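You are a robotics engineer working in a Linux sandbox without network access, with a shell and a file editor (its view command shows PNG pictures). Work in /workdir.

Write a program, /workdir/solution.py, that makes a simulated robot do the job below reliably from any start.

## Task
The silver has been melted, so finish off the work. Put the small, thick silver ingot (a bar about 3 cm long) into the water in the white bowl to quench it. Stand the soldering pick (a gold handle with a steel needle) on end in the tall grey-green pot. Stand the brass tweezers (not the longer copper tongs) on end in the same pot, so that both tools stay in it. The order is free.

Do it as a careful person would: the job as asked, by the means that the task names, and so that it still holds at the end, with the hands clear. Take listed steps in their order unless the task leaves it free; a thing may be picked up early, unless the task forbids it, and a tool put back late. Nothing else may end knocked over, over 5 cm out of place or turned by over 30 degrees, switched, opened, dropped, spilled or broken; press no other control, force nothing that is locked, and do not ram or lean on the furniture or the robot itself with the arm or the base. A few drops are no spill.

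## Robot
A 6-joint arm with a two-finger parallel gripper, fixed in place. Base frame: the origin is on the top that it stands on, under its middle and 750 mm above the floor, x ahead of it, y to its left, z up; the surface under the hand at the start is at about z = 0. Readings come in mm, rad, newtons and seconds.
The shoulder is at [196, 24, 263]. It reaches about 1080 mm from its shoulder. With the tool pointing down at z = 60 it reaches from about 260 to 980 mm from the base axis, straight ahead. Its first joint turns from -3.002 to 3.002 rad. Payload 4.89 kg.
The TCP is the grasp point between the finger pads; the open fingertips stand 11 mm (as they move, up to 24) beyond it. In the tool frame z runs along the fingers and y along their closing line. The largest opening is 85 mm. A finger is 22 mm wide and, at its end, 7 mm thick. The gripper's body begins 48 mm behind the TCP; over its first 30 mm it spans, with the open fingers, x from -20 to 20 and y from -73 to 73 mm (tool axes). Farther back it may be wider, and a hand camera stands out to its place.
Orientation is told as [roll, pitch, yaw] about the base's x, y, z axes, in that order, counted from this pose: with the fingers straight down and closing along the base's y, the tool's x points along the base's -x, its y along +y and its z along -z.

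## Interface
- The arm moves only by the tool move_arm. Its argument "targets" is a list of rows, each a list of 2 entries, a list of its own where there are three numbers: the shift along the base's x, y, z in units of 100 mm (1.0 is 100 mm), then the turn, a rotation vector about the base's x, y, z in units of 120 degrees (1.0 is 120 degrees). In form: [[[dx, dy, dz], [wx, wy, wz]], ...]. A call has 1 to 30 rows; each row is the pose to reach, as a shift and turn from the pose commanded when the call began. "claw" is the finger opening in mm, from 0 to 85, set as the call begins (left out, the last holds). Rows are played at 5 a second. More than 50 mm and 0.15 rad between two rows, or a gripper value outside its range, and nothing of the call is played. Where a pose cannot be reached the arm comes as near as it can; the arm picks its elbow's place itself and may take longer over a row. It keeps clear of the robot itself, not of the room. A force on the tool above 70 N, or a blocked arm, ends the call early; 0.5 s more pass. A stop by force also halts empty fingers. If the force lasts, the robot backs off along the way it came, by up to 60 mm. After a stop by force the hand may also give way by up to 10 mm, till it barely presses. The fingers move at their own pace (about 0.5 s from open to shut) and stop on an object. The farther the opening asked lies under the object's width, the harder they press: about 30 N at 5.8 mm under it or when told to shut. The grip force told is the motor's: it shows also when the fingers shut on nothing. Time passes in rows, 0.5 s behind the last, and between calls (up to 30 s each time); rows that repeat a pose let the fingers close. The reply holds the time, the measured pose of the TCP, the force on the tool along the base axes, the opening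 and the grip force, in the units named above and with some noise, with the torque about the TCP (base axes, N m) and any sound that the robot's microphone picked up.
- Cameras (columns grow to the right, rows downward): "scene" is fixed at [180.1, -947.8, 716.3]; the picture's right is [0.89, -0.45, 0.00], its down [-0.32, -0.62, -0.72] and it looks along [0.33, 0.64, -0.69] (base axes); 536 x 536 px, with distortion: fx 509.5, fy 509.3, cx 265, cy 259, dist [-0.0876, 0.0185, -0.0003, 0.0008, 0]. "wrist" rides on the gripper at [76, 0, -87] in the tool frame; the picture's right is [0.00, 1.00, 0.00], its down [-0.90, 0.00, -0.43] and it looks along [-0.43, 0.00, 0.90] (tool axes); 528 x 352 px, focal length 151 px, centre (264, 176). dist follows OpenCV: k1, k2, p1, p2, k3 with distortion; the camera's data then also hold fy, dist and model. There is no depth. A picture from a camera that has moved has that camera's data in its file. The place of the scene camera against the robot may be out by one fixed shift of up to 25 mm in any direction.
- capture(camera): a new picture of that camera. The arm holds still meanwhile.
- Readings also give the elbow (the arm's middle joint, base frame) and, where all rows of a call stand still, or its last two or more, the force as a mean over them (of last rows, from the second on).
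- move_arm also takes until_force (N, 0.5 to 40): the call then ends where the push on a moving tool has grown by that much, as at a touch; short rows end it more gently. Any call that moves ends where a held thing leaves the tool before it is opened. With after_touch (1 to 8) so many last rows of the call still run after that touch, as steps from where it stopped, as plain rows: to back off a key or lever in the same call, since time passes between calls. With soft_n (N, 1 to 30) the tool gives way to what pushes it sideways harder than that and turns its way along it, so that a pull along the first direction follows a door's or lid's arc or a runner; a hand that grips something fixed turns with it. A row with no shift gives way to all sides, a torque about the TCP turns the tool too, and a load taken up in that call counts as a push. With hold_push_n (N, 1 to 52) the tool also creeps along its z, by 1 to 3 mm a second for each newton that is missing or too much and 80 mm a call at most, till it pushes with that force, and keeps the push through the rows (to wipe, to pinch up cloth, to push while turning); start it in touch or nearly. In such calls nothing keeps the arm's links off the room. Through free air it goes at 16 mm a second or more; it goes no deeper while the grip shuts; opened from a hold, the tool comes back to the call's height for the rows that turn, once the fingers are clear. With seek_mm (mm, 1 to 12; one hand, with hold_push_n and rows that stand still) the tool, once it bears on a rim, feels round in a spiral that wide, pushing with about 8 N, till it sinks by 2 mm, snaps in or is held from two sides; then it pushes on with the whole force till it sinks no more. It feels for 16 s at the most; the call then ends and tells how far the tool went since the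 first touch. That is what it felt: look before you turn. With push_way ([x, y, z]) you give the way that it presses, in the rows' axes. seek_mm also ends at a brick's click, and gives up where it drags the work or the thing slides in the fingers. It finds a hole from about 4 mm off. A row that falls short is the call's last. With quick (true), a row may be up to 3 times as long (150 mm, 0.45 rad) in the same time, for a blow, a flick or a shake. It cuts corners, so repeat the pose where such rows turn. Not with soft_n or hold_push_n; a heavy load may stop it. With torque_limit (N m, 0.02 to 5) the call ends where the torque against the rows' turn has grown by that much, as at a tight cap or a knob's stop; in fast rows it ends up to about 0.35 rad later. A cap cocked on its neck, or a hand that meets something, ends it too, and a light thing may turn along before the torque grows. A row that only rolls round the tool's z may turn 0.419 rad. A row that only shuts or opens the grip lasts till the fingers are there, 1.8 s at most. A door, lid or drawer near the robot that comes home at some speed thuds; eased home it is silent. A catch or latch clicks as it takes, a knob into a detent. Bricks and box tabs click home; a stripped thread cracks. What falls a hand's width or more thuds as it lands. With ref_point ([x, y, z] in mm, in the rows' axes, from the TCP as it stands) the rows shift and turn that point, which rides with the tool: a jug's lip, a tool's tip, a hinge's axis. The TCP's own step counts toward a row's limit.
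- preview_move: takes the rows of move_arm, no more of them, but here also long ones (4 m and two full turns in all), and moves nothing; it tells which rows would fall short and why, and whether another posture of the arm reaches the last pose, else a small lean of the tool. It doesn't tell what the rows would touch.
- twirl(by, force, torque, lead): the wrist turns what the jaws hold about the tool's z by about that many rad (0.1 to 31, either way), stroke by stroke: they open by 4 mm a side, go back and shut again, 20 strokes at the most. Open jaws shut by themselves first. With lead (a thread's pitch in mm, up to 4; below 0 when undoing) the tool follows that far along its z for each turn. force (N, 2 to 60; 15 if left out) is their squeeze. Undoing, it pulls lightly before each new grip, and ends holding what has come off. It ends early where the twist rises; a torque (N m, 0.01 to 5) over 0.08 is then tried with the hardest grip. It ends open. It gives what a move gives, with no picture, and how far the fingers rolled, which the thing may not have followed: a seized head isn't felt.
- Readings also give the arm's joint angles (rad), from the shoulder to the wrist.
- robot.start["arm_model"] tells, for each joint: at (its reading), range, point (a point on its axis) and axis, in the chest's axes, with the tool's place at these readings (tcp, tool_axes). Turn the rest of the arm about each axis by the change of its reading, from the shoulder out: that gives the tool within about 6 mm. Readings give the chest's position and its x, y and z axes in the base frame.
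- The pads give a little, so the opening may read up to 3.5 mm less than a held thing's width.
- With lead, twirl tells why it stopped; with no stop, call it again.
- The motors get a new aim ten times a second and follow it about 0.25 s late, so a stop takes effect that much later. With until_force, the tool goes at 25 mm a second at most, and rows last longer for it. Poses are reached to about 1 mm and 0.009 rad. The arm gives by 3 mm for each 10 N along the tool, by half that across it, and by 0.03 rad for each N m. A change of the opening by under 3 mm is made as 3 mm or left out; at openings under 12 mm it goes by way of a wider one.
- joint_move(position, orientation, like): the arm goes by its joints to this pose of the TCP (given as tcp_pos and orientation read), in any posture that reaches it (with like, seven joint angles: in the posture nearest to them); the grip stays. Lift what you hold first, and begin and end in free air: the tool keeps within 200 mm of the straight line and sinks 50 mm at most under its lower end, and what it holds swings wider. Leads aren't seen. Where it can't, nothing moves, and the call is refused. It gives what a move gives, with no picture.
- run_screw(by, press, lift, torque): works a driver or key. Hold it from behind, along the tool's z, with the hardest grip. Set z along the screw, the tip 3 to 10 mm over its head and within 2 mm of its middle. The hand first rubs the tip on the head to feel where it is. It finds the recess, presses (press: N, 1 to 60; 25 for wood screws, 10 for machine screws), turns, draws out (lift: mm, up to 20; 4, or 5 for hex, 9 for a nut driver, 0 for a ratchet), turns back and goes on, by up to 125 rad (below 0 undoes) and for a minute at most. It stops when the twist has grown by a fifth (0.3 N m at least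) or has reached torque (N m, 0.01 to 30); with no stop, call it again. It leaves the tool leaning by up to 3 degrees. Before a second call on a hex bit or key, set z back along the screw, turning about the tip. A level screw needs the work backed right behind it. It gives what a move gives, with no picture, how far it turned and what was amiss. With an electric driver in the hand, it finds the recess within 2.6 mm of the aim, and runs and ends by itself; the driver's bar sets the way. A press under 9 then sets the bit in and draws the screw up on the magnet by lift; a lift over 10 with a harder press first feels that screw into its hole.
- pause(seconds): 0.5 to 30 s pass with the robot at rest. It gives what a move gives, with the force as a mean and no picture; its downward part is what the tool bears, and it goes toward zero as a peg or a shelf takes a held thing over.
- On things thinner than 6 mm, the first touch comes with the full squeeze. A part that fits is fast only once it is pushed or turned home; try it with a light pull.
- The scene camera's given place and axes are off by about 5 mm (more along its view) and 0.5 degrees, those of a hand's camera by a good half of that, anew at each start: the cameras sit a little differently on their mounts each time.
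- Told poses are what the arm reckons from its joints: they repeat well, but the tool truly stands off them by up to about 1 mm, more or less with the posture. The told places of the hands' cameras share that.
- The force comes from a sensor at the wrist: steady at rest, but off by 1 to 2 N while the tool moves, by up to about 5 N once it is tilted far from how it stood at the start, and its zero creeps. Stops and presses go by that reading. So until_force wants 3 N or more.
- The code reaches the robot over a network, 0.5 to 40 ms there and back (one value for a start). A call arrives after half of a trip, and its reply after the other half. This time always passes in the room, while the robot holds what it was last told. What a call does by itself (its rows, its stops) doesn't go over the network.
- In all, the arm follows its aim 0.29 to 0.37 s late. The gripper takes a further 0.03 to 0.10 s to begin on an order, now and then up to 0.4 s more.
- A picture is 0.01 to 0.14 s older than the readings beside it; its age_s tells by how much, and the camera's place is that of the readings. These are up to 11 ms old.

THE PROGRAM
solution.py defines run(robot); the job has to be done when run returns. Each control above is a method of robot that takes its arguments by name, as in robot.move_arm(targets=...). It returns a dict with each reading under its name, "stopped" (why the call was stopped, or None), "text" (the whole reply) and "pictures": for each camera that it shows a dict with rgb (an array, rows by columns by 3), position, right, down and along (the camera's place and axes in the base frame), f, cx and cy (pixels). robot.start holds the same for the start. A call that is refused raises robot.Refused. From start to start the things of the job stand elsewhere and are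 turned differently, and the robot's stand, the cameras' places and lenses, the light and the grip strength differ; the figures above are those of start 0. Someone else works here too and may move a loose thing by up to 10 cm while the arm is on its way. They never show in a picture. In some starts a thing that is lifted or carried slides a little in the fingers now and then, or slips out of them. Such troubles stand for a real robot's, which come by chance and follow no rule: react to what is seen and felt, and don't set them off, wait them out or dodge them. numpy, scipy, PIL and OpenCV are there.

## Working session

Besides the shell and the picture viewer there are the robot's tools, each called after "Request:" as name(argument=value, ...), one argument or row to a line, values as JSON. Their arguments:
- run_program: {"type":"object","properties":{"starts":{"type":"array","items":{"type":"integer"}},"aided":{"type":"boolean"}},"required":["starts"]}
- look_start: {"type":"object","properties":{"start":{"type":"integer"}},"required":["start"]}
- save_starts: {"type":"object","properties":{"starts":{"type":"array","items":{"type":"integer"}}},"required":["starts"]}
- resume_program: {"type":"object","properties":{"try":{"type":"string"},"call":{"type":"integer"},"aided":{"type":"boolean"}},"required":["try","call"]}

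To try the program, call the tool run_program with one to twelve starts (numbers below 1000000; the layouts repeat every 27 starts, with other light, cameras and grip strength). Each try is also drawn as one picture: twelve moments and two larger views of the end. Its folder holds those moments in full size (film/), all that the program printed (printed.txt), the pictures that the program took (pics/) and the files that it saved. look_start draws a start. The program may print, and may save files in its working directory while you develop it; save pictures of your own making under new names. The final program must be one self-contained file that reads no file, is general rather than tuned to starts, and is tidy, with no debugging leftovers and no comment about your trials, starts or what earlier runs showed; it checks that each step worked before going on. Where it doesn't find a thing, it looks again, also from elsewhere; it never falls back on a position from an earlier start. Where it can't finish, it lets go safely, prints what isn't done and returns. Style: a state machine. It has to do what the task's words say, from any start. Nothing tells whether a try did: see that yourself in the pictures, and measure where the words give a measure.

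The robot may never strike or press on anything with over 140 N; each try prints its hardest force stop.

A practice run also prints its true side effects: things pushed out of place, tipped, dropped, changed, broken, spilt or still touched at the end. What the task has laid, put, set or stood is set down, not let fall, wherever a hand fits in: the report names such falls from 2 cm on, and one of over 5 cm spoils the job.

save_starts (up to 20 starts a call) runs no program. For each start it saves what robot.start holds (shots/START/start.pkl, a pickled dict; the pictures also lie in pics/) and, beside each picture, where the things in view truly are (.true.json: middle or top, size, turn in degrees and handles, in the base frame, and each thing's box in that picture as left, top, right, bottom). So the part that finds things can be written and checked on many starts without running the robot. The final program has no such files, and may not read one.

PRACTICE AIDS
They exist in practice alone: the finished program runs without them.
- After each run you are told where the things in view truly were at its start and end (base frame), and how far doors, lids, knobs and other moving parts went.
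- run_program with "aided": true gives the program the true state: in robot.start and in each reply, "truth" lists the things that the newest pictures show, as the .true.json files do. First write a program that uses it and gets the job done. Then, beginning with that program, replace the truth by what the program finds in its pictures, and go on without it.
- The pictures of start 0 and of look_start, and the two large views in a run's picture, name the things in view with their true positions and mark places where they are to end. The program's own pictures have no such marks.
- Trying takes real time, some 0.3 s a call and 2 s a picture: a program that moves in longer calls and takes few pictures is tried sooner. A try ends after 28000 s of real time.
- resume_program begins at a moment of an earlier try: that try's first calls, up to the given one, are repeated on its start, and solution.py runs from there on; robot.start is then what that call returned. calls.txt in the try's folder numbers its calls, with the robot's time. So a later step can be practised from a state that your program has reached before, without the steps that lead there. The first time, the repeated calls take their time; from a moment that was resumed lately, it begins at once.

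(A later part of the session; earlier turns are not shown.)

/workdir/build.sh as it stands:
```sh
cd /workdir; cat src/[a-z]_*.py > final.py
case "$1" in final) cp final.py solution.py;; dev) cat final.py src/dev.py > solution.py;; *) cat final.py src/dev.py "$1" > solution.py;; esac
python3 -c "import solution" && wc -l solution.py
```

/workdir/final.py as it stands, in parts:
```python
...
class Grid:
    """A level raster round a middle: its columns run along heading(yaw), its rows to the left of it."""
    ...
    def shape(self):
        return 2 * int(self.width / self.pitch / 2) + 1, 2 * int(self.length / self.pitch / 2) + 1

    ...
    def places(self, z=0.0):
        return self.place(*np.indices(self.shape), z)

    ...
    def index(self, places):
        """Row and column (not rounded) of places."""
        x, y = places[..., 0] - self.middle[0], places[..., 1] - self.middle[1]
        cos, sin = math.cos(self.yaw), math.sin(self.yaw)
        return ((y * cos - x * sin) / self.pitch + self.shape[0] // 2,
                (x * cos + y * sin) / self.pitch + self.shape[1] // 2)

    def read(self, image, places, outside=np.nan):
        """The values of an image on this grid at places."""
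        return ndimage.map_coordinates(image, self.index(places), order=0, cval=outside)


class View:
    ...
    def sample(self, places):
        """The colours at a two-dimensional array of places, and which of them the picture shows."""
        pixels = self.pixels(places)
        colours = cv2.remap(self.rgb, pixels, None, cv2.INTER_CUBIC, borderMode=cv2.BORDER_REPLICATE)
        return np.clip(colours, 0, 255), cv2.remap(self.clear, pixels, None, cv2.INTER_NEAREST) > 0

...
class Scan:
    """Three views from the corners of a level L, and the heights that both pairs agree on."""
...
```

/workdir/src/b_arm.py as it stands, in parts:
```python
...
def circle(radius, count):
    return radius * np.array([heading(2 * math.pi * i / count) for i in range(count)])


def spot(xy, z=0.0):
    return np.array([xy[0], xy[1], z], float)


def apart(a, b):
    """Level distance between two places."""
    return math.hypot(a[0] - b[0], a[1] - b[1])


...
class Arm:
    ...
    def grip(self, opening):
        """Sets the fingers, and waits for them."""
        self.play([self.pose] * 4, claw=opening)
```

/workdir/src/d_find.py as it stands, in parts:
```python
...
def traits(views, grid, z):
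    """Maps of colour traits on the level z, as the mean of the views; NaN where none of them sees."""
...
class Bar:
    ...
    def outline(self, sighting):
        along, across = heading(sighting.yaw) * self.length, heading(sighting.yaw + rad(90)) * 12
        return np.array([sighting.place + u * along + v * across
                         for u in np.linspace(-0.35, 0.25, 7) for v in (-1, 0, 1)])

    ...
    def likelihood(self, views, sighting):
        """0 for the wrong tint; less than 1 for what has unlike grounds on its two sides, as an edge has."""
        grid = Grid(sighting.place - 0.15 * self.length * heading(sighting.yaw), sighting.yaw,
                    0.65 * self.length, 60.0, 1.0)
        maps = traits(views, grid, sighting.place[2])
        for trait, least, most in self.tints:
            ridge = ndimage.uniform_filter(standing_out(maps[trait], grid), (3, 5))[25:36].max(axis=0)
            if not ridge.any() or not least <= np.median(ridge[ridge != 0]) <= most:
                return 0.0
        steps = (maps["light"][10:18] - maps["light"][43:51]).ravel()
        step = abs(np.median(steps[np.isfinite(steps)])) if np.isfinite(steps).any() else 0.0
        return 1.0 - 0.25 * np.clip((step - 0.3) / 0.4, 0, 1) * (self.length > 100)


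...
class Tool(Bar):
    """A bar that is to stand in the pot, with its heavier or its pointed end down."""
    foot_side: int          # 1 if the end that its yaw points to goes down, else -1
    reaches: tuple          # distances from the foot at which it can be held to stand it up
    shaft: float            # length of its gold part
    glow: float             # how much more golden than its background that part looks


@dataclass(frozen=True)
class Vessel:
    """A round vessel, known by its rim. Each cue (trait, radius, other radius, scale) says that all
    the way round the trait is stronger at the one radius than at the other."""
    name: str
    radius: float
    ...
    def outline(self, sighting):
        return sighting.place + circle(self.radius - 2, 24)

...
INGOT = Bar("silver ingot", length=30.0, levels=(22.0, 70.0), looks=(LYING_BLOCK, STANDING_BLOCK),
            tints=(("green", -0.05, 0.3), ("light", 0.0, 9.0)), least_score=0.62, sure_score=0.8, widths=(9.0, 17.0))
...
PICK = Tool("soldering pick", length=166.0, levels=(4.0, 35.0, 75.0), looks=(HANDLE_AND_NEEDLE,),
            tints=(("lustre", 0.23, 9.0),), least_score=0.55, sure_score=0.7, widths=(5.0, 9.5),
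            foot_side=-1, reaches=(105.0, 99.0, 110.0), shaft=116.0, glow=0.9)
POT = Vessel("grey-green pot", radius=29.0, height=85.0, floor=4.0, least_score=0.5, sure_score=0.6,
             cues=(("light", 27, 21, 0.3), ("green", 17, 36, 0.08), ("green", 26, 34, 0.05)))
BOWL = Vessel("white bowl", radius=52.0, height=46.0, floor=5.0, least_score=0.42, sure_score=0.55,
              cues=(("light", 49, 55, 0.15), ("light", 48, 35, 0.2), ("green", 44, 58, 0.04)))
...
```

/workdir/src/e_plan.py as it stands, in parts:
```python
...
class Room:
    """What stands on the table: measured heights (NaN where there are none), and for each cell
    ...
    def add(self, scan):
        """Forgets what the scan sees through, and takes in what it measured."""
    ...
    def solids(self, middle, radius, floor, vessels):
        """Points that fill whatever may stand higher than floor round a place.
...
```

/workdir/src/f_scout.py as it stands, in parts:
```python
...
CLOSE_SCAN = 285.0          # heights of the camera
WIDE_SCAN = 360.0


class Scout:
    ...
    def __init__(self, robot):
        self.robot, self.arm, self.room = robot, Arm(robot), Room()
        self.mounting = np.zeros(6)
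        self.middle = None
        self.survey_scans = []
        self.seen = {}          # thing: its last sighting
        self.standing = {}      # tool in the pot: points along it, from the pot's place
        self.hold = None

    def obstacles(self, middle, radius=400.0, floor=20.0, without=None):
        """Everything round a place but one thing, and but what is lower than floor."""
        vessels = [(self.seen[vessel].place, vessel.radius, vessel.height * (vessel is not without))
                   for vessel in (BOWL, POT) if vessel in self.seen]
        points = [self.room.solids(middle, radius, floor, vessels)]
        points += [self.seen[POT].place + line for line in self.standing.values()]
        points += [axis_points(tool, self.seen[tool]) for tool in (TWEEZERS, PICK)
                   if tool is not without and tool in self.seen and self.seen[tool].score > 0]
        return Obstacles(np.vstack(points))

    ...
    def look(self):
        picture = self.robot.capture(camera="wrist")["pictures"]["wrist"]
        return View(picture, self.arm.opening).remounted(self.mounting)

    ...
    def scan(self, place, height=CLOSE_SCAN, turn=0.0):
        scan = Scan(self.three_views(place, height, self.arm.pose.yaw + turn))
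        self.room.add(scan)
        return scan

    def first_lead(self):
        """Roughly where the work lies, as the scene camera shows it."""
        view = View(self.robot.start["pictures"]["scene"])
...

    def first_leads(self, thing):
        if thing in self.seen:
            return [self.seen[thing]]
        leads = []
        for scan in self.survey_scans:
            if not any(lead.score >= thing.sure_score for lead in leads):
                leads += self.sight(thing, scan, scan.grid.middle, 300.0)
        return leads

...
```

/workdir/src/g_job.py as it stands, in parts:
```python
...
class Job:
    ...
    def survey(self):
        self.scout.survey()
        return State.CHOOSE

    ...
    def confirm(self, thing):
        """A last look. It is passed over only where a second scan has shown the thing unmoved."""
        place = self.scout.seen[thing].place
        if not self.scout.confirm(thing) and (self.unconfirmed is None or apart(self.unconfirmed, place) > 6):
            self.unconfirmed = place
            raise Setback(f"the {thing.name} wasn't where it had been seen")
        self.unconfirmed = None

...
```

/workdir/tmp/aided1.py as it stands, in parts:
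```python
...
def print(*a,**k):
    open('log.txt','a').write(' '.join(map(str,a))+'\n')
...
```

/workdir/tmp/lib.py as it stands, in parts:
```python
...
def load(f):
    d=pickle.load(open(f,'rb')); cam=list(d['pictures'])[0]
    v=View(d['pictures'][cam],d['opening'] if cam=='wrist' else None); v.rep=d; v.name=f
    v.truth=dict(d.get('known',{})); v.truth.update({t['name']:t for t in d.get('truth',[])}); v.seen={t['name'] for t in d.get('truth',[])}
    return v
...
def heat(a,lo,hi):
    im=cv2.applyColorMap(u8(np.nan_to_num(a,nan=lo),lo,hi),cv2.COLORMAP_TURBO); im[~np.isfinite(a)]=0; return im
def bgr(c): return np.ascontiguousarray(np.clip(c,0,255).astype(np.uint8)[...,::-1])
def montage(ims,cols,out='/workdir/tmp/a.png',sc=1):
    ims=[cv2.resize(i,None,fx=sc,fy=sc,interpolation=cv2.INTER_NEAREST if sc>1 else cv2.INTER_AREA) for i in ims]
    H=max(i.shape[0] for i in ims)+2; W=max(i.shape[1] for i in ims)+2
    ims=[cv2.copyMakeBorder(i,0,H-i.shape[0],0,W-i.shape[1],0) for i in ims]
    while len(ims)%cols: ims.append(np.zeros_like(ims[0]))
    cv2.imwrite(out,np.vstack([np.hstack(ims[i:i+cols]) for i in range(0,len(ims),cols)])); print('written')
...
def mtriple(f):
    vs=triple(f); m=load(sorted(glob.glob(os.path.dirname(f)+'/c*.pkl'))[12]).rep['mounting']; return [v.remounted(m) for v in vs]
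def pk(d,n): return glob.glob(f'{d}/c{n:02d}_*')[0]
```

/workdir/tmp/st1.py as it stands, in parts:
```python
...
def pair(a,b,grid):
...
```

```bash
cd /workdir && cat src/g_job.py src/dev.py; cat tmp/lib.py; cat tmp/sum.sh
```

```text
# ---------------------------------------------------------------- the job

class State(enum.Enum):
    SURVEY = enum.auto()
    CHOOSE = enum.auto()
    FIND_VESSEL = enum.auto()
    FIND_THING = enum.auto()
    TAKE = enum.auto()
    CARRY = enum.auto()
    SET_DOWN = enum.auto()
    CHECK = enum.auto()
    LAY_ASIDE = enum.auto()
    LEAVE = enum.auto()
    END = enum.auto()


@dataclass
class Errand:
    """One thing that has to go into one vessel."""
    thing: Bar
    vessel: Vessel
    done: bool = False
    setbacks: int = 0
    trouble: str = "it wasn't begun"
    let_go: bool = False        # it was felt to touch the vessel's floor, and released there

    @property
    def given_up(self):
        return self.setbacks >= 10


class Job:
    """The state machine. Each state's method does one step and returns the next state."""

    def __init__(self, robot):
        self.scout = Scout(robot)
        self.arm = self.scout.arm
        self.errands = [Errand(INGOT, BOWL), Errand(TWEEZERS, POT), Errand(PICK, POT)]
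        self.errand = self.errands[0]
        self.failed = []        # (place, grasp or placing) that came to nothing
        self.unconfirmed = None
        self.placing = None

    def run(self):
        steps = {State.SURVEY: self.survey, State.CHOOSE: self.choose, State.FIND_VESSEL: self.find_vessel,
                 State.FIND_THING: self.find_thing, State.TAKE: self.take, State.CARRY: self.carry,
                 State.SET_DOWN: self.set_down, State.CHECK: self.check, State.LAY_ASIDE: self.lay_aside,
                 State.LEAVE: self.leave}
        state = State.SURVEY
        while state is not State.END:
            try:
                state = steps[state]()
            except Setback as setback:
                state = self.recover(state, setback)
        for errand in self.errands:
            if not errand.done:
                print(f"Not done: the {errand.thing.name} into the {errand.vessel.name} ({errand.trouble}).")

    def recover(self, state, setback):
        """Where to go on after a setback in a state."""
        errand, scout = self.errand, self.scout
        errand.setbacks, errand.trouble = errand.setbacks + 1, str(setback)
        if state is State.LEAVE or errand.setbacks > 14:
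            return State.END
        if state is State.SURVEY:
            return State.LEAVE if errand.given_up else State.SURVEY
        if isinstance(setback, Slipped) and scout.hold:
            scout.seen[errand.thing] = Sighting(spot(self.arm.pose.to_base(scout.hold.points.mean(axis=0))), 0.0, 0.0)
            scout.hold = None
            if apart(scout.seen[errand.thing].place, scout.seen[errand.vessel].place) < 130:
                return State.CHECK
        if scout.hold:
            return State.LAY_ASIDE if errand.given_up or state is State.LAY_ASIDE else State.FIND_VESSEL
        if errand.given_up:
            return State.CHOOSE
        return state if state in (State.FIND_VESSEL, State.CHECK) else State.FIND_THING

    def survey(self):
        self.scout.survey()
        return State.CHOOSE

    def choose(self):
        left = [errand for errand in self.errands if not errand.done and not errand.given_up]
        if not left:
            return State.LEAVE
        self.errand, self.failed = left[0], []
        return State.FIND_THING if self.errand.vessel in self.scout.seen else State.FIND_VESSEL

    def search(self, thing):
        if not self.scout.find(thing, turn=rad(70) * bool(self.errand.setbacks)):
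            self.errand.setbacks += 4
            raise Setback(f"the {thing.name} wasn't found")

    def find_vessel(self):
        self.search(self.errand.vessel)
        return State.CARRY if self.scout.hold else State.FIND_THING

    def find_thing(self):
        self.search(self.errand.thing)
        return State.TAKE

    def confirm(self, thing):
        """A last look. It is passed over only where a second scan has shown the thing unmoved."""
        place = self.scout.seen[thing].place
        if not self.scout.confirm(thing) and (self.unconfirmed is None or apart(self.unconfirmed, place) > 6):
            self.unconfirmed = place
            raise Setback(f"the {thing.name} wasn't where it had been seen")
        self.unconfirmed = None

    def cheapest(self, options, poses_of, obstacles, body_of, place):
        """The option, of those that the arm reaches, that costs least with its crowding and its failures."""
        room, best, least = self.scout.room, None, math.inf
        arm_heights = room.least_arm_heights()
        for option in sorted(options, key=lambda option: option.cost):
            cost = option.cost + 2.0 * sum(tried == option and apart(at, place) < 15 for at, tried in self.failed)
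            poses = poses_of(option)
            wrist = self.arm.chain.wrist_points(poses) if cost < least else None
            if wrist is None:
                continue
            clearance = min(obstacles.clearance(poses, body_of(option)),
                            np.min(wrist[:, 2] - room.grid.read(arm_heights, wrist)))
            if clearance >= 5 and cost + crowding(clearance) < least:
                best, least = option, cost + crowding(clearance)
        if best is None:
            raise Setback("the hand has no room there")
        return best

    def take(self):
        thing, scout, arm = self.errand.thing, self.scout, self.arm
        sighting = scout.seen[thing]
        support = max(0.0, sighting.place[2] - (12.0 if thing is INGOT else 5.0))
        grasp = self.cheapest(grasps(thing), lambda option: [option.pose(sighting, support + z) for z in (0, 40)],
                              scout.obstacles(sighting.place, floor=support + 17, without=thing),
                              lambda option: hand_points(option.opening), sighting.place)
        scout.travel(arm.chain.reachable(grasp.pose(sighting, support + 40)), grasp.opening)
        self.confirm(thing)
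        sighting = scout.seen[thing]
        self.failed.append((sighting.place, grasp))
        above, near, far = (grasp.pose(sighting, z).wound_like(arm.pose) for z in (support + 40, support + 8, -6))
        arm.move(above)
        arm.feel(near, far)
        underside = arm.pose.to_base([(x, 0, fingertip(grasp.opening)) for x in (-11, 11)])[:, 2].min()
        arm.move(arm.pose.shifted(UP * (2.7 if grasp.crosswise else 1.0)))
        arm.grip(0.0)
        least, most = (27.0, 31.0) if grasp.crosswise else thing.widths
        if not least <= arm.opening <= most:
            arm.grip(grasp.opening)
            raise Setback(f"the fingers didn't shut on the {thing.name}")
        lying = replace(sighting, place=spot(sighting.place, underside + (0.0 if thing is INGOT else 4.5)))
        scout.hold = Hold(thing, grasp, arm.opening, arm.pose.to_tool(axis_points(thing, lying)))
        del scout.seen[thing]
        self.failed.pop()
        arm.move(arm.pose.shifted(UP * 30), step=10.0)
        self.feel_hold()
        return State.LAY_ASIDE if grasp.to_shift else State.CARRY

    def feel_hold(self):
        if self.arm.opening < min(0.4 * self.scout.hold.width, 5.0):
            raise Slipped("it slipped out of the fingers")

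    def carry(self):
        vessel, scout, arm, hold = self.errand.vessel, self.scout, self.arm, self.scout.hold
        sighting = scout.seen[vessel]

        def poses_of(placing):
            over, down = (placing.pose(hold, sighting, z) for z in (vessel.height + 27, vessel.floor))
            level = replace(over, pitch=hold.grasp.pitch)
            return [down, down.shifted(-45 * down.axes[:, 2]), level] + level.way_to(over, 40.0, 0.4)

        self.placing = self.cheapest(placings(hold, arm.pose.yaw), poses_of,
                                     scout.obstacles(sighting.place, without=vessel),
                                     lambda option: scout.body(hold.width + 12), sighting.place)
        over = arm.chain.reachable(self.placing.pose(hold, sighting, vessel.height + 27))
        scout.travel(replace(over, pitch=hold.grasp.pitch), low=hold.thing is INGOT)
        arm.move(over)
        self.feel_hold()
        self.confirm(vessel)
        return State.SET_DOWN

    def set_down(self):
        vessel, scout, arm, hold = self.errand.vessel, self.scout, self.arm, self.scout.hold
        play = 8.0 if hold.thing is INGOT else 20.0
        over, near, far = (self.placing.pose(hold, scout.seen[vessel], z).wound_like(arm.pose)
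                           for z in (vessel.height + 27, vessel.floor + play, vessel.floor - play))
        arm.move(over)
        touched = arm.feel(near, far)
        self.feel_hold()
        if not touched or arm.pose.to_base(hold.foot)[2] > vessel.floor + play:
            arm.move(over, step=15.0)
            raise Setback(f"the {hold.thing.name} didn't come down on the floor of the {vessel.name}")
        self.let_go()
        self.errand.let_go = True
        arm.move(arm.pose.shifted(-45 * arm.pose.axes[:, 2]), step=15.0)
        return State.CHECK

    def let_go(self):
        self.arm.move(self.arm.pose.shifted(UP * 0.8))
        self.arm.grip(max(20.0, self.scout.hold.width + 11))
        self.scout.hold = None

    def check(self):
        """Looks into the vessel, from up to three sides, for the thing."""
        errand, scout = self.errand, self.scout
        thing, vessel = errand.thing, errand.vessel
        for turn in (0.0, rad(90), rad(90))[:3 if errand.let_go else 1]:
            place = scout.seen[vessel].place
            aside = 0.0 if vessel is BOWL else 35.0 * heading(self.arm.pose.yaw + turn + rad(90))
            scan = scout.scan(place + aside, CLOSE_SCAN if vessel is BOWL else 325.0, turn)
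            scout.seen[vessel] = (scout.sight(vessel, scan, place, 120.0) + [scout.seen[vessel]])[0]
            if vessel is BOWL:
                errand.done = lies_in_water(scan.views, scout.seen[BOWL])
            elif (line := stands_in_pot(scan.views, scout.seen[POT], thing)) is not None:
                errand.done, scout.standing[thing] = True, line - scout.seen[POT].place
            if errand.done:
                scout.seen.pop(thing, None)
                return State.CHOOSE
        scout.seen.setdefault(thing, Sighting(spot(scout.seen[vessel].place), 0.0, 0.0))
        errand.let_go, errand.trouble = False, f"it doesn't show in the {vessel.name}"
        errand.setbacks += 1
        return State.CHOOSE if errand.given_up else State.FIND_THING

    def lay_aside(self):
        """Lays the held thing on bare table, where there is room to take it anew."""
        scout, arm, hold = self.scout, self.arm, self.scout.hold
        regrasp = grasps(hold.thing)[0]
        obstacles = scout.obstacles(arm.pose.place, 700.0, floor=14.0)
        spots = [Berth(Sighting(place + UP * 5, arm.pose.yaw - hold.grasp.turn + rad(turn), 0.0),
                       0.2 * abs(rad(turn)) + 0.1 * number)
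                 for number, place in enumerate(scout.room.free_spots(arm.pose.place)) for turn in range(-180, 180, 30)]
        berth = self.cheapest(spots, lambda option: [grasp.pose(option.sighting, 0.0) for grasp in (hold.grasp, regrasp)],
                              obstacles, lambda option: scout.body(hold.width + 12), arm.pose.place)
        scout.travel(arm.chain.reachable(hold.grasp.pose(berth.sighting, 30.0)), low=True)
        arm.feel(*(hold.grasp.pose(berth.sighting, z).wound_like(arm.pose) for z in (10.0, -6.0)))
        self.let_go()
        scout.seen[hold.thing] = berth.sighting
        return State.CHOOSE if self.errand.given_up else State.FIND_THING

    def leave(self):
        pose = self.arm.pose
        self.scout.travel(pose.at_height(max(pose.place[2], 260.0)))
        return State.END


def run(robot):
    Job(robot).run()

# ======================= development harness (not part of the final program)
import pickle, time, traceback
def log(*a):
    open('log.txt','a').write(' '.join(str(np.round(x,2) if isinstance(x,(float,np.ndarray)) else x) for x in a)+'\n')
TRUE={'silver ingot':'silver ingot','brass tweezers':'brass tweezers','soldering pick':'soldering pick','grey-green pot':'brush pot','white bowl':'quench bowl'}
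class Spy:
    def __init__(s,robot):
        s.r=robot; s.start=robot.start; s.Refused=robot.Refused; s.n=0; s.calls=0; s.truth={}; s.last=robot.start; s.note(robot.start); s.job=None; s.tag='x'; s.prev={}
    def note(s,rep):
        for t in rep.get('truth',[]): s.truth[t['name']]=t
    def move_arm(s,**k):
        s.calls+=1; rep=s.last=s.r.move_arm(**k)
        ex=[l for l in rep['text'].split('\n') if l.startswith(('out of','sound','heard'))]
        if rep['stopped'] or ex: log('   stop',s.calls,rep['t'],(rep['stopped'] or '')[:70],ex,rep['tcp_pos'],'F',rep['ft_force'],'op',rep['opening'])
        return rep
    def capture(s,**k):
        s.calls+=1; rep=s.r.capture(**k); s.note(rep); a=s.job.arm; d=dict(rep)
        d.update(tool_p=a.pose.place,tool_R=a.axes,opening=a.opening,t=s.last['t'],known=dict(s.truth),mounting=s.job.scout.mounting)
        h=s.job.scout.hold
        if h: d['hold']=(h.thing.name,h.points)
        pickle.dump(d,open(f'c{s.n:02d}_{k["camera"]}_{s.tag}.pkl','wb')); s.n+=1
        for t in rep.get('truth',[]):
            n=t['name']
            if 'size' not in t or 'star' in n or sum(u['name']==n for u in rep['truth'])>1: continue
            if h and TRUE[h.thing.name]==n:
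                log('   inhand',np.round(a.pose.to_tool(t['centre'])-h.points.mean(0)),'tilt',t['tilt'],'exp',round(math.degrees(h.slope-a.pose.pitch)),'op',a.opening)
            elif n in s.prev and np.linalg.norm(np.subtract(t['centre'],s.prev[n]))>2.5: log('   moved',n,s.prev[n],'->',t['centre'],t.get('yaw'),t.get('tilt'))
            else: s.prev.setdefault(n,t['centre']); continue
            s.prev[n]=t['centre']
        return rep
def _err(spy,thing,s):
    t=spy.truth.get(TRUE[thing.name])
    if not t: return ''
    e=s.place-t['centre']; y=rad(t['yaw'])
    return f'err al {e@heading(y):.1f} ac {e@heading(y+math.pi/2):.1f} z {e[2]:.0f}'+('' if isinstance(thing,Vessel) else f' turn {math.degrees(wrap(s.yaw-y)):.1f}')
def _wrap(obj,name,after=None,before=None):
    f=getattr(obj,name)
    def g(*a,**k):
        if before: before(*a,**k)
        r=f(*a,**k)
        if after: after(r,*a,**k)
        return r
    setattr(obj,name,g)
def run(robot):
    spy=Spy(robot); job=spy.job=Job(spy); sc=job.scout; t0=time.process_time()
    def enter(n):
        def f(*a): spy.tag=n+'_'+job.errand.thing.name.split()[1]; log(n.upper(),job.errand.thing.name,'call',spy.calls,'t',spy.last['t'],'pic',spy.n)
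        return f
    for n in 'survey find_vessel find_thing take carry set_down check lay_aside leave'.split(): _wrap(job,n,before=enter(n))
    _wrap(job,'recover',lambda r,st,e:log('!! SETBACK',st.name,e,'->',r.name))
    _wrap(sc,'survey',lambda r:log('   mount',np.r_[sc.mounting[:3],np.degrees(sc.mounting[3:])],'middle',sc.middle))
    _wrap(sc,'find',lambda r,t,**k:log('   found',t.name,*((sc.seen[t].place,float(sc.seen[t].score),_err(spy,t,sc.seen[t])) if r else ('NO',))))
    _wrap(sc,'confirm',lambda r,t:log('   confirm',r,sc.seen[t].place,float(sc.seen[t].score),_err(spy,t,sc.seen[t])))
    def chosen(r,options,poses_of,obstacles,body_of,place):
        d={k:(round(math.degrees(v)) if k in('yaw','turn','pitch') else v if v is True else np.round(v,1).tolist()) for k,v in vars(r).items() if k!='sighting' and v is not False and k!='opening'}
        log('   plan',d,getattr(getattr(r,'sighting',None),'place',''),'clear',round(obstacles.clearance(poses_of(r),body_of(r))))
    _wrap(job,'cheapest',chosen)
    _wrap(job.arm,'grip',lambda r,o:log('   grip',o,'->',job.arm.opening,spy.last['gripper_force'],job.arm.pose.place))
    _wrap(job,'let_go',before=lambda:log('   foot at',job.arm.pose.to_base(sc.hold.foot)))
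    if 'sabotage' in globals(): sabotage(job,spy)
    try: job.run()
    except Exception: log(traceback.format_exc()); raise
    log('END',[(e.done,e.setbacks) for e in job.errands],'t',spy.last['t'],'calls',spy.calls,'pics',spy.n,'cpu',round(time.process_time()-t0))
import glob,pickle,sys,os,time
src=''.join(open(f).read() for f in sorted(glob.glob('/workdir/src/[a-z]_*.py')))
exec(compile(src,'src','exec'),globals())
def load(f):
    d=pickle.load(open(f,'rb')); cam=list(d['pictures'])[0]
    v=View(d['pictures'][cam],d['opening'] if cam=='wrist' else None); v.rep=d; v.name=f
    v.truth=dict(d.get('known',{})); v.truth.update({t['name']:t for t in d.get('truth',[])}); v.seen={t['name'] for t in d.get('truth',[])}
    return v
def u8(a,lo,hi): return np.clip((a-lo)/(hi-lo)*255,0,255).astype(np.uint8)
def grey(a,lo,hi): return cv2.cvtColor(u8(a,lo,hi),cv2.COLOR_GRAY2BGR)
def heat(a,lo,hi):
    im=cv2.applyColorMap(u8(np.nan_to_num(a,nan=lo),lo,hi),cv2.COLORMAP_TURBO); im[~np.isfinite(a)]=0; return im
def bgr(c): return np.ascontiguousarray(np.clip(c,0,255).astype(np.uint8)[...,::-1])
def montage(ims,cols,out='/workdir/tmp/a.png',sc=1):
    ims=[cv2.resize(i,None,fx=sc,fy=sc,interpolation=cv2.INTER_NEAREST if sc>1 else cv2.INTER_AREA) for i in ims]
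    H=max(i.shape[0] for i in ims)+2; W=max(i.shape[1] for i in ims)+2
    ims=[cv2.copyMakeBorder(i,0,H-i.shape[0],0,W-i.shape[1],0) for i in ims]
    while len(ims)%cols: ims.append(np.zeros_like(ims[0]))
    cv2.imwrite(out,np.vstack([np.hstack(ims[i:i+cols]) for i in range(0,len(ims),cols)])); print('written')
def label(im,t): cv2.putText(im,t,(3,12),0,0.42,(0,255,255),1); return im
def triple(f):
    n=int(os.path.basename(f)[1:3]); return [load(glob.glob(os.path.dirname(f)+f'/c{n+k:02d}*')[0]) for k in range(3)]
def scan(f):
    c=f'/workdir/tmp/cache/{f.replace("/","_")}.npy'; vs=triple(f); s=Scan.__new__(Scan)
    if os.path.exists(c): s.views=vs; s.grid=Grid(vs[0].eye,0.0,900.,900.,2.0); s.heights=np.load(c)
    else: s.__init__(vs); np.save(c,s.heights.astype(np.float32))
    return s
def mtriple(f):
    vs=triple(f); m=load(sorted(glob.glob(os.path.dirname(f)+'/c*.pkl'))[12]).rep['mounting']; return [v.remounted(m) for v in vs]
def pk(d,n): return glob.glob(f'{d}/c{n:02d}_*')[0]
for d in "$@"; do echo "== $d"; grep -v "^   stop.*as much as was\|^FIND\|^TAKE\|^CARRY\|^SET_DOWN\|^CHECK\|^LEAVE\|^SURVEY\|grip [1-9]\|mount" $d/log.txt | sed 's/   */ /g; s/offset/off/; s/confirm/cf/; s/silver //; s/soldering //; s/brass //; s/grey-green //; s/white //' | tr -d "'" | cut -c1-170; done
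```

```bash
cd /workdir && cat tmp/t15.py; cat tmp/ev.py; ls runs; bash tmp/sum.sh runs/011_start26 | head -30
```

```text
exec(open('/workdir/tmp/lib.py').read())
from multiprocessing import Pool
cv2.setNumThreads(1)
def one(f):
    if '011_' in f:
        vs=mtriple(f)
        if abs(vs[0].eye[2]-vs[2].eye[2])>3 or abs(vs[0].eye[2]-vs[1].eye[2])>3 or 'take' in vs[2].name+vs[1].name: return []
        sc=Scan(vs)
    else: sc=scan(f); vs=sc.views
    T=vs[0].truth.get('silver ingot'); out=[]
    for z in (22.,70.):
      for s in sightings(INGOT,vs,spot(vs[0].eye),200,z,sc):
        true=T and apart(s.place,T['centre'])<12
        if (s.score>.58 or true) and not any(apart(s.place,o[2])<10 for o in out):
            g=Grid(s.place,s.yaw,70,50,0.7); P=g.places(s.place[2]); col=np.mean([v.sample(P)[0] for v in vs],0)
            out.append((bool(true),float(s.score),s.place,col,sc.heights_towards(P)-s.place[2],traits(vs,g,s.place[2]),f,apart(s.place,vs[0].eye),s.look is STANDING_BLOCK))
    return out
fs=sorted(glob.glob('runs/00[78]*/c*_s[iptk]0.pkl'))+[pk('runs/011_start26',n) for n in (9,12,15,18,21,24,27,31,34,37,41)]
with Pool(2) as p: R=sum(p.map(one,fs),[])
pickle.dump(R,open('tmp/ing.pkl','wb'))
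exec(open('/workdir/tmp/lib.py').read())
from multiprocessing import Pool
cv2.setNumThreads(1)
M={'i':INGOT,'p':PICK,'t':TWEEZERS,'o':POT,'b':BOWL}[sys.argv[1]]; R=float(sys.argv[2]); N={'o':'brush pot','b':'quench bowl'}.get(sys.argv[1],M.name); V=isinstance(M,Vessel)
def one(f):
    sc=scan(f) if f.endswith('0.pkl') and 'ipre' not in f else None
    vs=sc.views if sc else [load(f)]; v=vs[0]
    if N not in v.truth: return
    T=v.truth[N]; c=np.array(T['centre']); z=c[2]+6 if M is INGOT else M.levels[0]
    due=N in v.seen and c[2]<(30 if M is INGOT else 50 if V else 14) and not (R>200 and sc and apart(c,v.eye)>R-50)
    if not due and not (R>200 and sc): return
    if due: due=np.mean([x.sample(M.outline(Sighting(spot(c,z),rad(T['yaw']),0))[None])[1] for x in vs],axis=(0,1)).clip(0,.34).mean()>(.2 if V else .31)
    t0=time.time()
    if R==0: C=[M.refine(vs,Sighting(spot(c,z)+[2,2,0],rad(T['yaw'])+.02,0))]
    else: C=sightings(M,vs,spot(v.eye) if R>200 and sc else c,R,M.levels[0],sc)
    dt=time.time()-t0
    d=heading(rad(T['yaw'])); n=np.cross(UP,d); hit=None; false=[]; tol=50 if 'scene' in f else 12
    for s in C:
        e=s.place-c; da=math.degrees(wrap(s.yaw-rad(T['yaw'])))*(not V); da2=(da+90)%180-90
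        if abs(e@n)<tol and abs(e@d)<(tol if M is INGOT or V else 60) and abs(da2)<20:
            hit=hit or (s.score,e@d,e@n,da if M is not INGOT else da2,s.place[2]-z)
        else: false.append(s)
    fs=f'{false[0].score:.2f}@{false[0].place[0]:.0f},{false[0].place[1]:.0f},{false[0].place[2]:.0f}' if false else '-'
    return f,hit,false[0].score if false else 0,fs,dt,T,due
with Pool(2) as p: res=[r for r in p.map(one,sys.argv[3:]) if r]
H=np.array([r[1] for r in res if r[1] and r[6]]); F=np.array([r[2] for r in res]); k=0
for f,hit,fsc,fs,dt,T,due in res:
    if (due and (not hit or hit[0]<max(fsc+0.05,M.least_score) or ('scene' not in f and (abs(hit[1])>12 or abs(hit[2])>8 or abs(hit[3])>6)))) or (not due and fsc>M.least_score and not(hit and hit[0]>fsc)):
        k+=1
        if k<=int(os.environ.get('N',14)): print(f[5:-4].replace('_wrist',''),'due' if due else 'off',hit and ' '.join(f'{x:.2f}' for x in hit),fs,T['centre'],T['tilt'])
print(N,len(res),'n; listed',k,'due',sum(r[6] for r in res),'hits',len(H),'score pct',np.percentile(H[:,0],[0,10,50,100]).round(2),'false pct',np.percentile(F,[50,90,100]).round(2),'med',np.median(H[:,1:5],0).round(1),'mad',np.median(abs(H[:,1:5]-np.median(H[:,1:5],0)),0).round(1),'t',np.mean([r[4] for r in res]).round(2))
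003_start0
004_start0
005_start1
005_start2
005_start3
005_start4
005_start5
005_start6
006_start10
006_start11
006_start12
006_start13
006_start14
006_start15
006_start16
006_start7
006_start8
006_start9
007_start17
007_start18
007_start19
007_start20
008_start21
008_start22
008_start23
008_start24
008_start25
008_start26
008_start27
008_start28
008_start29
008_start30
009_start0
010_start0
011_start14
011_start17
011_start25
011_start26
== runs/011_start26
 found bowl [ 628.84 -545.95 46. ] 0.72 err al 2.0 ac -0.8 z 23
 found ingot [ 966.52 -212.36 74.47] 0.77 err al 486.5 ac 427.6 z 48 turn -73.3
 plan {along: 0.0, turn: 0, pitch: -15, opening: 24.0, cost: 0.7} clear 30
 cf True [ 966.52 -212.36 74.47] 0.8 err al 486.5 ac 427.6 z 48 turn -83.8
 grip 0.0 -> 0.0 27.2 [ 966.4 -212.3 102.4]
!! SETBACK TAKE the fingers didnt shut on the ingot -> FIND_THING
 found ingot [ 965.42 -211.49 74.9 ] 0.77 err al 485.4 ac 428.5 z 49 turn 103.2
 plan {along: 0.0, turn: 0, pitch: 15, opening: 24.0, cost: 0.7} clear 30
 cf True [ 964.1 -208.93 74.9 ] 0.56 err al 484.1 ac 431.1 z 49 turn 92.7
 grip 0.0 -> 0.0 24.6 [ 963.4 -209.3 102.3]
!! SETBACK TAKE the fingers didnt shut on the ingot -> FIND_THING
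!! SETBACK FIND_THING there is no clear way -> FIND_THING
 found ingot [ 966.76 -211.5 74.53] 0.79 err al 486.8 ac 428.5 z 49 turn 108.5
 plan {along: 0.0, turn: 180, pitch: -15, opening: 24.0, cost: 0.7} clear 30
 cf True [ 966.99 -212.16 74.53] 0.81 err al 487.0 ac 427.8 z 49 turn 98.0
 grip 0.0 -> 0.0 27.4 [ 967. -212. 102.6]
!! SETBACK TAKE the fingers didnt shut on the ingot -> FIND_THING
 found ingot [ 965.13 -211.5 75.45] 0.77 err al 485.1 ac 428.5 z 49 turn 103.2
Traceback (most recent call last):
 File "solution.py", line 1374, in run
 try: job.run()
 ~~~~~~~^^
 File "solution.py", line 1119, in run
 state = steps[state]()
 File "solution.py", line 1353, in g
 r=f(*a,**k)
 File "solution.py", line 1199, in take
 grasp = self.cheapest(grasps(thing), lambda option: [option.pose(sighting, support + z) for z in (0, 40)],
```

View /workdir/start0/pics/000_scene.png

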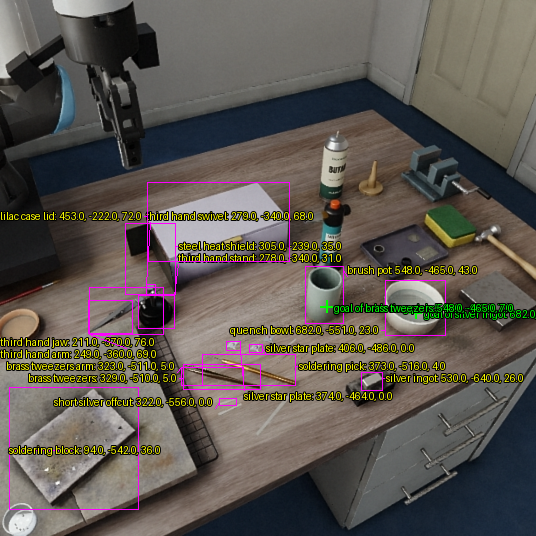

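```bash
cd /workdir && export OMP_NUM_THREADS=1 OPENBLAS_NUM_THREADS=1 && cat > tmp/t16.py <<'E'
exec(open('/workdir/tmp/lib.py').read())
R=pickle.load(open('tmp/ing.pkl','rb'))
def sides(m,half=(15,7)):
    out=[]
    for axis,(h,w) in enumerate(((half[1],half[0]),(half[0],half[1]))):
        res=[]
        for sgn in (-1,1):
            best=0
            s=np.nan_to_num(m['silver']); 
            if axis: s=s.T
            s=s[::sgn]; c0,c1=s.shape[0]//2,s.shape[1]//2; ww=int((w-2)/.7)
            prof=[]
            for e in np.arange(h-2.5,h+2.6,.7):
                i=int(round(c0+e/.7))
                d=s[i-4:i-1,c1-ww:c1+ww+1].mean(0)-s[i+2:i+5,c1-ww:c1+ww+1].mean(0)
                prof.append(np.percentile(d,25))
            out.append(max(prof))
    return np.array(out)
rows=[]
for true,score,place,col,h,m,f,d,st in R:
    e=sides(m,(7,6.5) if st else (15,7))
    rows.append((true,score,e.min(),np.round(e,2),st,np.round(place),round(d),np.nanmedian(h[30:41,36:65]),f[5:22]))
for t in (1,0):
    r=sorted([x for x in rows if x[0]==t],key=lambda x:-x[2] if not t else x[2])
    print(t,len(r))
    for x in r[:14]: print(f'{x[1]:.2f} {x[2]:.2f}',*x[3:])
E
python3 tmp/t16.py
```

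```text
1 56
0.66 0.04 [0.05 0.28 0.23 0.04] False [ 407. -454.   12.] 164 -2.750950813293457 007_start20/c29_w
0.83 0.13 [0.13 0.3  0.17 0.16] False [ 362. -568.   12.] 157 -1.5120763778686523 007_start17/c31_w
0.76 0.17 [0.39 0.17 0.23 0.22] False [ 316. -612.   12.] 31 -0.8243684768676758 008_start23/c27_w
0.86 0.17 [0.25 0.17 0.29 0.35] False [ 539. -549.   12.] 135 0.29412364959716797 008_start26/c24_w
0.69 0.17 [0.58 0.17 0.22 0.23] False [ 319. -617.   12.] 182 -1.5871772766113281 008_start23/c32_w
0.73 0.18 [0.18 0.36 0.23 0.2 ] True [ 333. -563.   26.] 173 0.6284599304199219 008_start28/c38_w
0.80 0.18 [0.22 0.35 0.67 0.18] False [ 319. -468.   14.] 155 -0.3472146987915039 008_start22/c24_w
0.89 0.19 [0.34 0.2  0.29 0.19] False [ 454. -555.   12.] 95 -4.0606889724731445 008_start21/c32_w
0.92 0.19 [0.26 0.19 0.24 0.21] False [ 453. -556.   12.] 81 -2.2089853286743164 008_start21/c24_w
0.79 0.19 [0.19 0.35 0.2  0.29] False [ 412. -456.   12.] 128 -4.37196159362793 007_start20/c35_w
0.91 0.19 [0.32 0.36 0.19 0.55] False [ 398. -604.   12.] 201 -5.622458457946777 008_start30/c32_w
0.92 0.20 [0.2  0.28 0.25 0.43] False [ 454. -555.   12.] 151 -4.796176910400391 008_start21/c37_w
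0.90 0.20 [0.2  0.34 0.31 0.49] False [ 479. -641.   28.] 176 -0.15613555908203125 008_start24/c37_w
0.86 0.21 [0.31 0.21 0.21 0.26] False [ 409. -455.   12.] 21 -5.05045032501215 007_start20/c26_w
0 128
0.70 0.25 [0.25 0.39 0.26 0.42] True [ 934. -455.   21.] 163 -1.1663243203205482 011_start26/c27_w
0.63 0.25 [0.52 0.55 0.25 0.33] True [ 937. -453.   19.] 46 -0.3616215697274576 011_start26/c15_w
0.69 0.19 [0.2  0.51 0.19 0.33] False [ 936. -452.   18.] 178 -0.30408249343721394 011_start26/c41_w
0.69 0.18 [0.2  0.18 0.21 0.21] True [ 324. -461.   12.] 98 -5.169972896575928 008_start26/c24_w
0.61 0.17 [0.18 0.17 0.33 0.3 ] True [ 154. -361.   71.] 114 0.0 007_start20/c29_w
0.61 0.16 [0.18 0.16 0.35 0.32] True [ 204. -358.   70.] 112 0.0 007_start18/c35_w
0.65 0.14 [0.14 0.25 0.22 0.17] False [ 936. -454.   18.] 177 -2.1316282072803006e-14 011_start26/c18_w
0.69 0.10 [0.11 0.14 0.1  0.11] True [ 360. -482.   12.] 41 -6.359818458557129 008_start23/c32_w
0.70 0.10 [0.1  0.1  0.44 0.3 ] False [ 231. -346.   71.] 84 0.0 007_start18/c35_w
0.60 0.07 [0.07 0.44 0.35 0.16] True [ 508. -633.   18.] 152 0.017497312745252458 011_start26/c09_w
0.59 0.07 [0.35 0.07 0.11 0.26] True [ 508. -634.   14.] 109 0.9315671920776367 007_start18/c16_w
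0.73 0.06 [0.06 0.11 0.1  0.08] True [ 299. -492.   12.] 116 -14.35856032371521 008_start29/c23_w
0.61 0.06 [0.51 0.21 0.06 0.14] False [ 581. -568.   51.] 123 -35.15313529968262 008_start22/c06_w
0.58 0.05 [0.26 0.15 0.05 0.1 ] False [ 510. -535.   45.] 87 -1.2025527954101562 007_start18/c26_w/workdir/tmp/t16.py:22: RuntimeWarning: All-NaN slice encountered
  rows.append((true,score,e.min(),np.round(e,2),st,np.round(place),round(d),np.nanmedian(h[30:41,36:65]),f[5:22]))
```

```bash
cd /workdir && export OMP_NUM_THREADS=1 OPENBLAS_NUM_THREADS=1 && cat > tmp/t17.py <<'E'
exec(open('/workdir/tmp/lib.py').read())
ims=[]
for d in ('runs/011_start17','runs/011_start25'):
    room=Room()
    for n in (0,3,6,9,12): room.add(Scan(mtriple(pk(d,n))))
    c=np.array(load(pk(d,12)).truth['silver ingot']['centre'])
    g=Grid(c,0,400,400,1.0); P=g.places()
    H=room.grid.read(room.heights,P); C=room.grid.read(room.ceilings,P)
    unknown = ndimage.grey_opening(np.where(np.isnan(room.heights), room.ceilings, 0.0), 5)
    ims+=[bgr(mtriple(pk(d,12))[0].sample(g.places(20))[0]),heat(H,-30,100),heat(room.grid.read(np.fmax(room.heights,unknown),P),-30,100)]
montage([i[::-1].copy() for i in ims],3)
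E
python3 tmp/t17.py
```

```text
written
```

View /workdir/tmp/a.png

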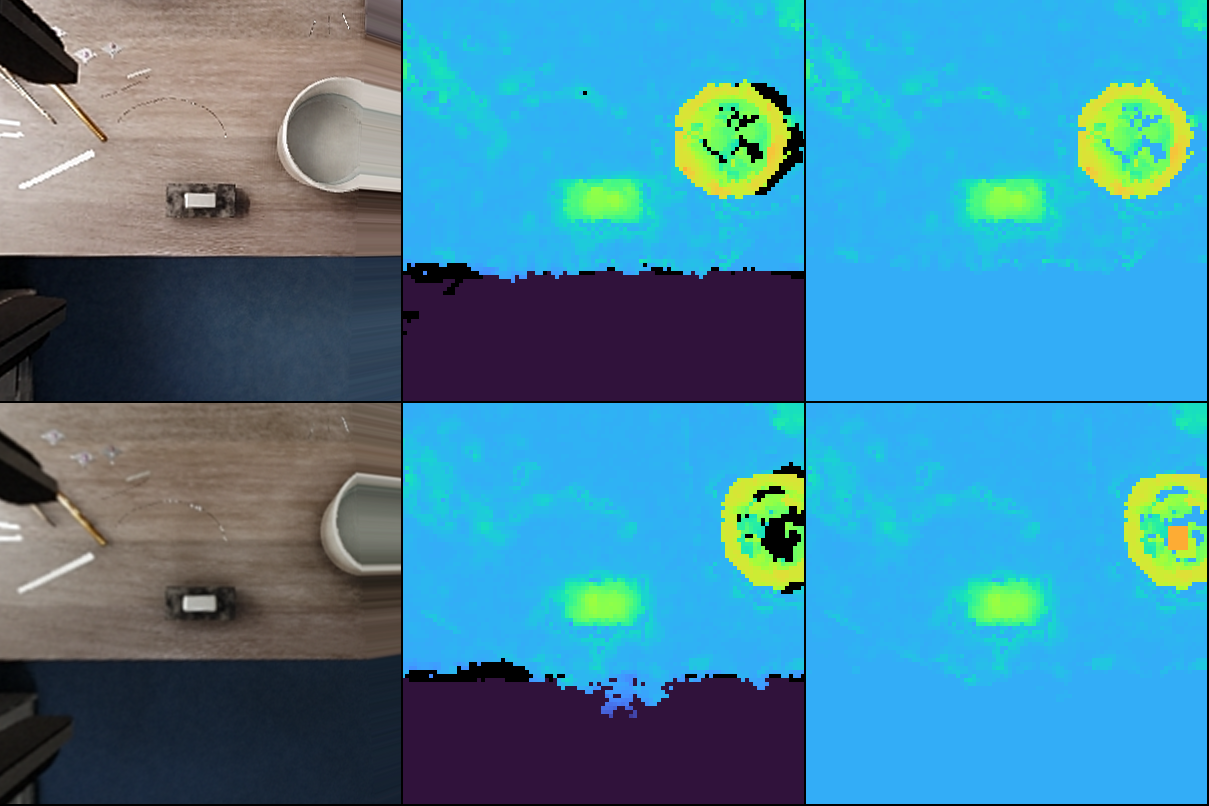

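```bash
cd /workdir && python3 - <<'E'
import re
def sub(f,a,b):
    s=open(f).read(); assert s.count(a)==1,(f,a,s.count(a)); open(f,'w').write(s.replace(a,b))
sub('src/d_find.py','''        """0 for the wrong tint; less than 1 for what has unlike grounds on its two sides, as an edge has."""
''','''        """0 for the wrong tint; less than 1 for a doubtful outline."""
''')
sub('src/d_find.py','''        steps = (maps["light"][10:18] - maps["light"][43:51]).ravel()
        step = abs(np.median(steps[np.isfinite(steps)])) if np.isfinite(steps).any() else 0.0
        return 1.0 - 0.25 * np.clip((step - 0.3) / 0.4, 0, 1) * (self.length > 100)
''','''        doubt = self.outline_doubt(views, sighting, maps)
        return 1.0 - 0.25 * np.clip(doubt, 0, 1)

    def outline_doubt(self, views, sighting, maps):
        """A block stands out from its ground on all four sides."""
        grid = Grid(sighting.place, sighting.yaw, 50.0, 50.0, 1.0)
        silver = np.nan_to_num(traits(views, grid, sighting.place[2])["silver"])
        half_length, edges = round(sighting.look[0].stations[-1][0]), []
        for turn in range(4):
            reach, half = (half_length, 5) if turn % 2 else (7, half_length - 2)
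            side = np.rot90(silver, turn)[25:, 25 - half:26 + half]
            edges.append(max(np.percentile(side[at - 3:at - 1].mean(axis=0) - side[at + 2:at + 4].mean(axis=0), 25)
                             for at in range(reach - 2, reach + 3)))
        return 1.0 - min(edges) / 0.16
''')
sub('src/d_find.py','''    glow: float             # how much more golden than its background that part looks
''','''    glow: float             # how much more golden than its background that part looks

    def outline_doubt(self, views, sighting, maps):
        """A tool has like ground on its two sides, which the edge of something hasn't."""
        steps = (maps["light"][10:18] - maps["light"][43:51]).ravel()
        step = abs(np.median(steps[np.isfinite(steps)])) if np.isfinite(steps).any() else 0.0
        return (step - 0.3) / 0.4
''')
sub('src/f_scout.py','''        points = [self.room.solids(middle, radius, floor, vessels)]
''','''        if without is INGOT:
            vessels.append((self.seen[INGOT].place, 0.4 * INGOT.length, 0.0))
        points = [self.room.solids(middle, radius, floor, vessels)]
''')
s=open('src/f_scout.py').read()
a=s.index('    def first_leads(self'); b=s.index('    def confirm(self')
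s=s[:a]+'''    def survey_leads(self, thing):
        """What could be the thing in the scans of the survey."""
        leads = []
        for scan in self.survey_scans:
            if not any(lead.score >= thing.sure_score for lead in leads):
                leads += self.sight(thing, scan, scan.grid.middle, 300.0)
        return leads

    def find(self, thing, turn=0.0):
        """Looks for a thing from straight above: where it was last seen, wherever a scan shows its like,
        and in widening rings, for as long as a place promises more than what has been found.
        Returns whether it was found."""
        last = self.seen.pop(thing, None)
        middle = self.middle if last is None else last.place
        stations = middle + np.vstack([circle(0, 1), circle(140, 5), circle(320, 9), circle(500, 12)])
        leads = self.survey_leads(thing) if last is None else []
        examined, found = [], []

        def merit(place, score):
            misses = sum(other is thing and apart(at, place) < 15 for other, at in self.misses)
            return score - 0.0004 * apart(place, middle) - 0.06 * misses

        for count in range(MOST_SCANS):
            hopes = [(merit(lead.place, lead.score + 0.06), lead.place, 40) for lead in leads]
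            hopes += [(merit(place, thing.sure_score - 0.02), place, 70) for place in stations]
            hope, place = max(((hope, place) for hope, place, cover in hopes
                               if all(apart(place, other) > cover for other in examined)), key=lambda pair: pair[0])
            if any(merit(fit.place, fit.score) >= min(hope, thing.sure_score - 0.05) for fit in found):
                break
            scan = self.scan(place, turn=turn if count == 0 else 0.0)
            examined.append(place)
            found += [fit for fit in self.sight(thing, scan, place, 60.0, 3) if fit.score >= thing.least_score]
            if not any(merit(fit.place, fit.score) >= thing.sure_score - 0.05 for fit in found):
                leads += self.sight(thing, scan, scan.grid.middle, 260.0, 3 if count else 1)
        if found:
            self.seen[thing] = max(found, key=lambda fit: merit(fit.place, fit.score))
        return bool(found)

'''+s[b:]
open('src/f_scout.py','w').write(s)
sub('src/f_scout.py','''WIDE_SCAN = 360.0
''','''WIDE_SCAN = 360.0
MOST_SCANS = 20             # in one search
''')
sub('src/f_scout.py','''        self.hold = None

    def obstacles''','''        self.misses = []        # (thing, place) where the fingers shut on something else or on nothing
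        self.hold = None

    def obstacles''')
sub('src/f_scout.py','''            self.room.add(scan)

    def sight''','''            self.room.add(scan)
        found = [max(self.survey_leads(thing), key=lambda fit: fit.score, default=None) for thing in (POT, BOWL, PICK)]
        self.middle = spot(np.mean([fit.place for fit in found if fit] or [self.middle], axis=0))

    def sight''')
sub('src/g_job.py','''            arm.grip(grasp.opening)
            raise''','''            arm.grip(grasp.opening)
            scout.misses.append((thing, sighting.place))
            raise''')
E
sed -n '/def survey(self)/,/def sight/p' src/f_scout.py
```

```text
    def survey(self):
        """Scans the work from three sides. Marks on the table tell how the camera sits on its mount."""
        self.middle = self.first_lead()
        facing = self.arm.chain.bearing(self.middle)
        scans = [Scan(self.three_views(self.middle - 100 * heading(facing - turn), WIDE_SCAN, facing + turn))
                 for turn in (rad(120), 0.0, rad(-120))]
        self.mounting = mounting_error([(one.views[0], other.views[0], table_matches(one, other))
                                        for one, other in itertools.combinations(scans, 2)])
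        self.survey_scans = [Scan([view.remounted(self.mounting) for view in scan.views]) for scan in scans]
        for scan in self.survey_scans:
            self.room.add(scan)
        found = [max(self.survey_leads(thing), key=lambda fit: fit.score, default=None) for thing in (POT, BOWL, PICK)]
        self.middle = spot(np.mean([fit.place for fit in found if fit] or [self.middle], axis=0))

    def sight(self, thing, scan, middle, radius, levels=1):
```

```bash
cd /workdir && sed -i 's/scout.travel(replace(over, pitch=hold.grasp.pitch), low=hold.thing is INGOT)/scout.travel(replace(over, pitch=hold.grasp.pitch), low=True)/' src/g_job.py && bash build.sh dev
```

```text
1404 solution.py
```

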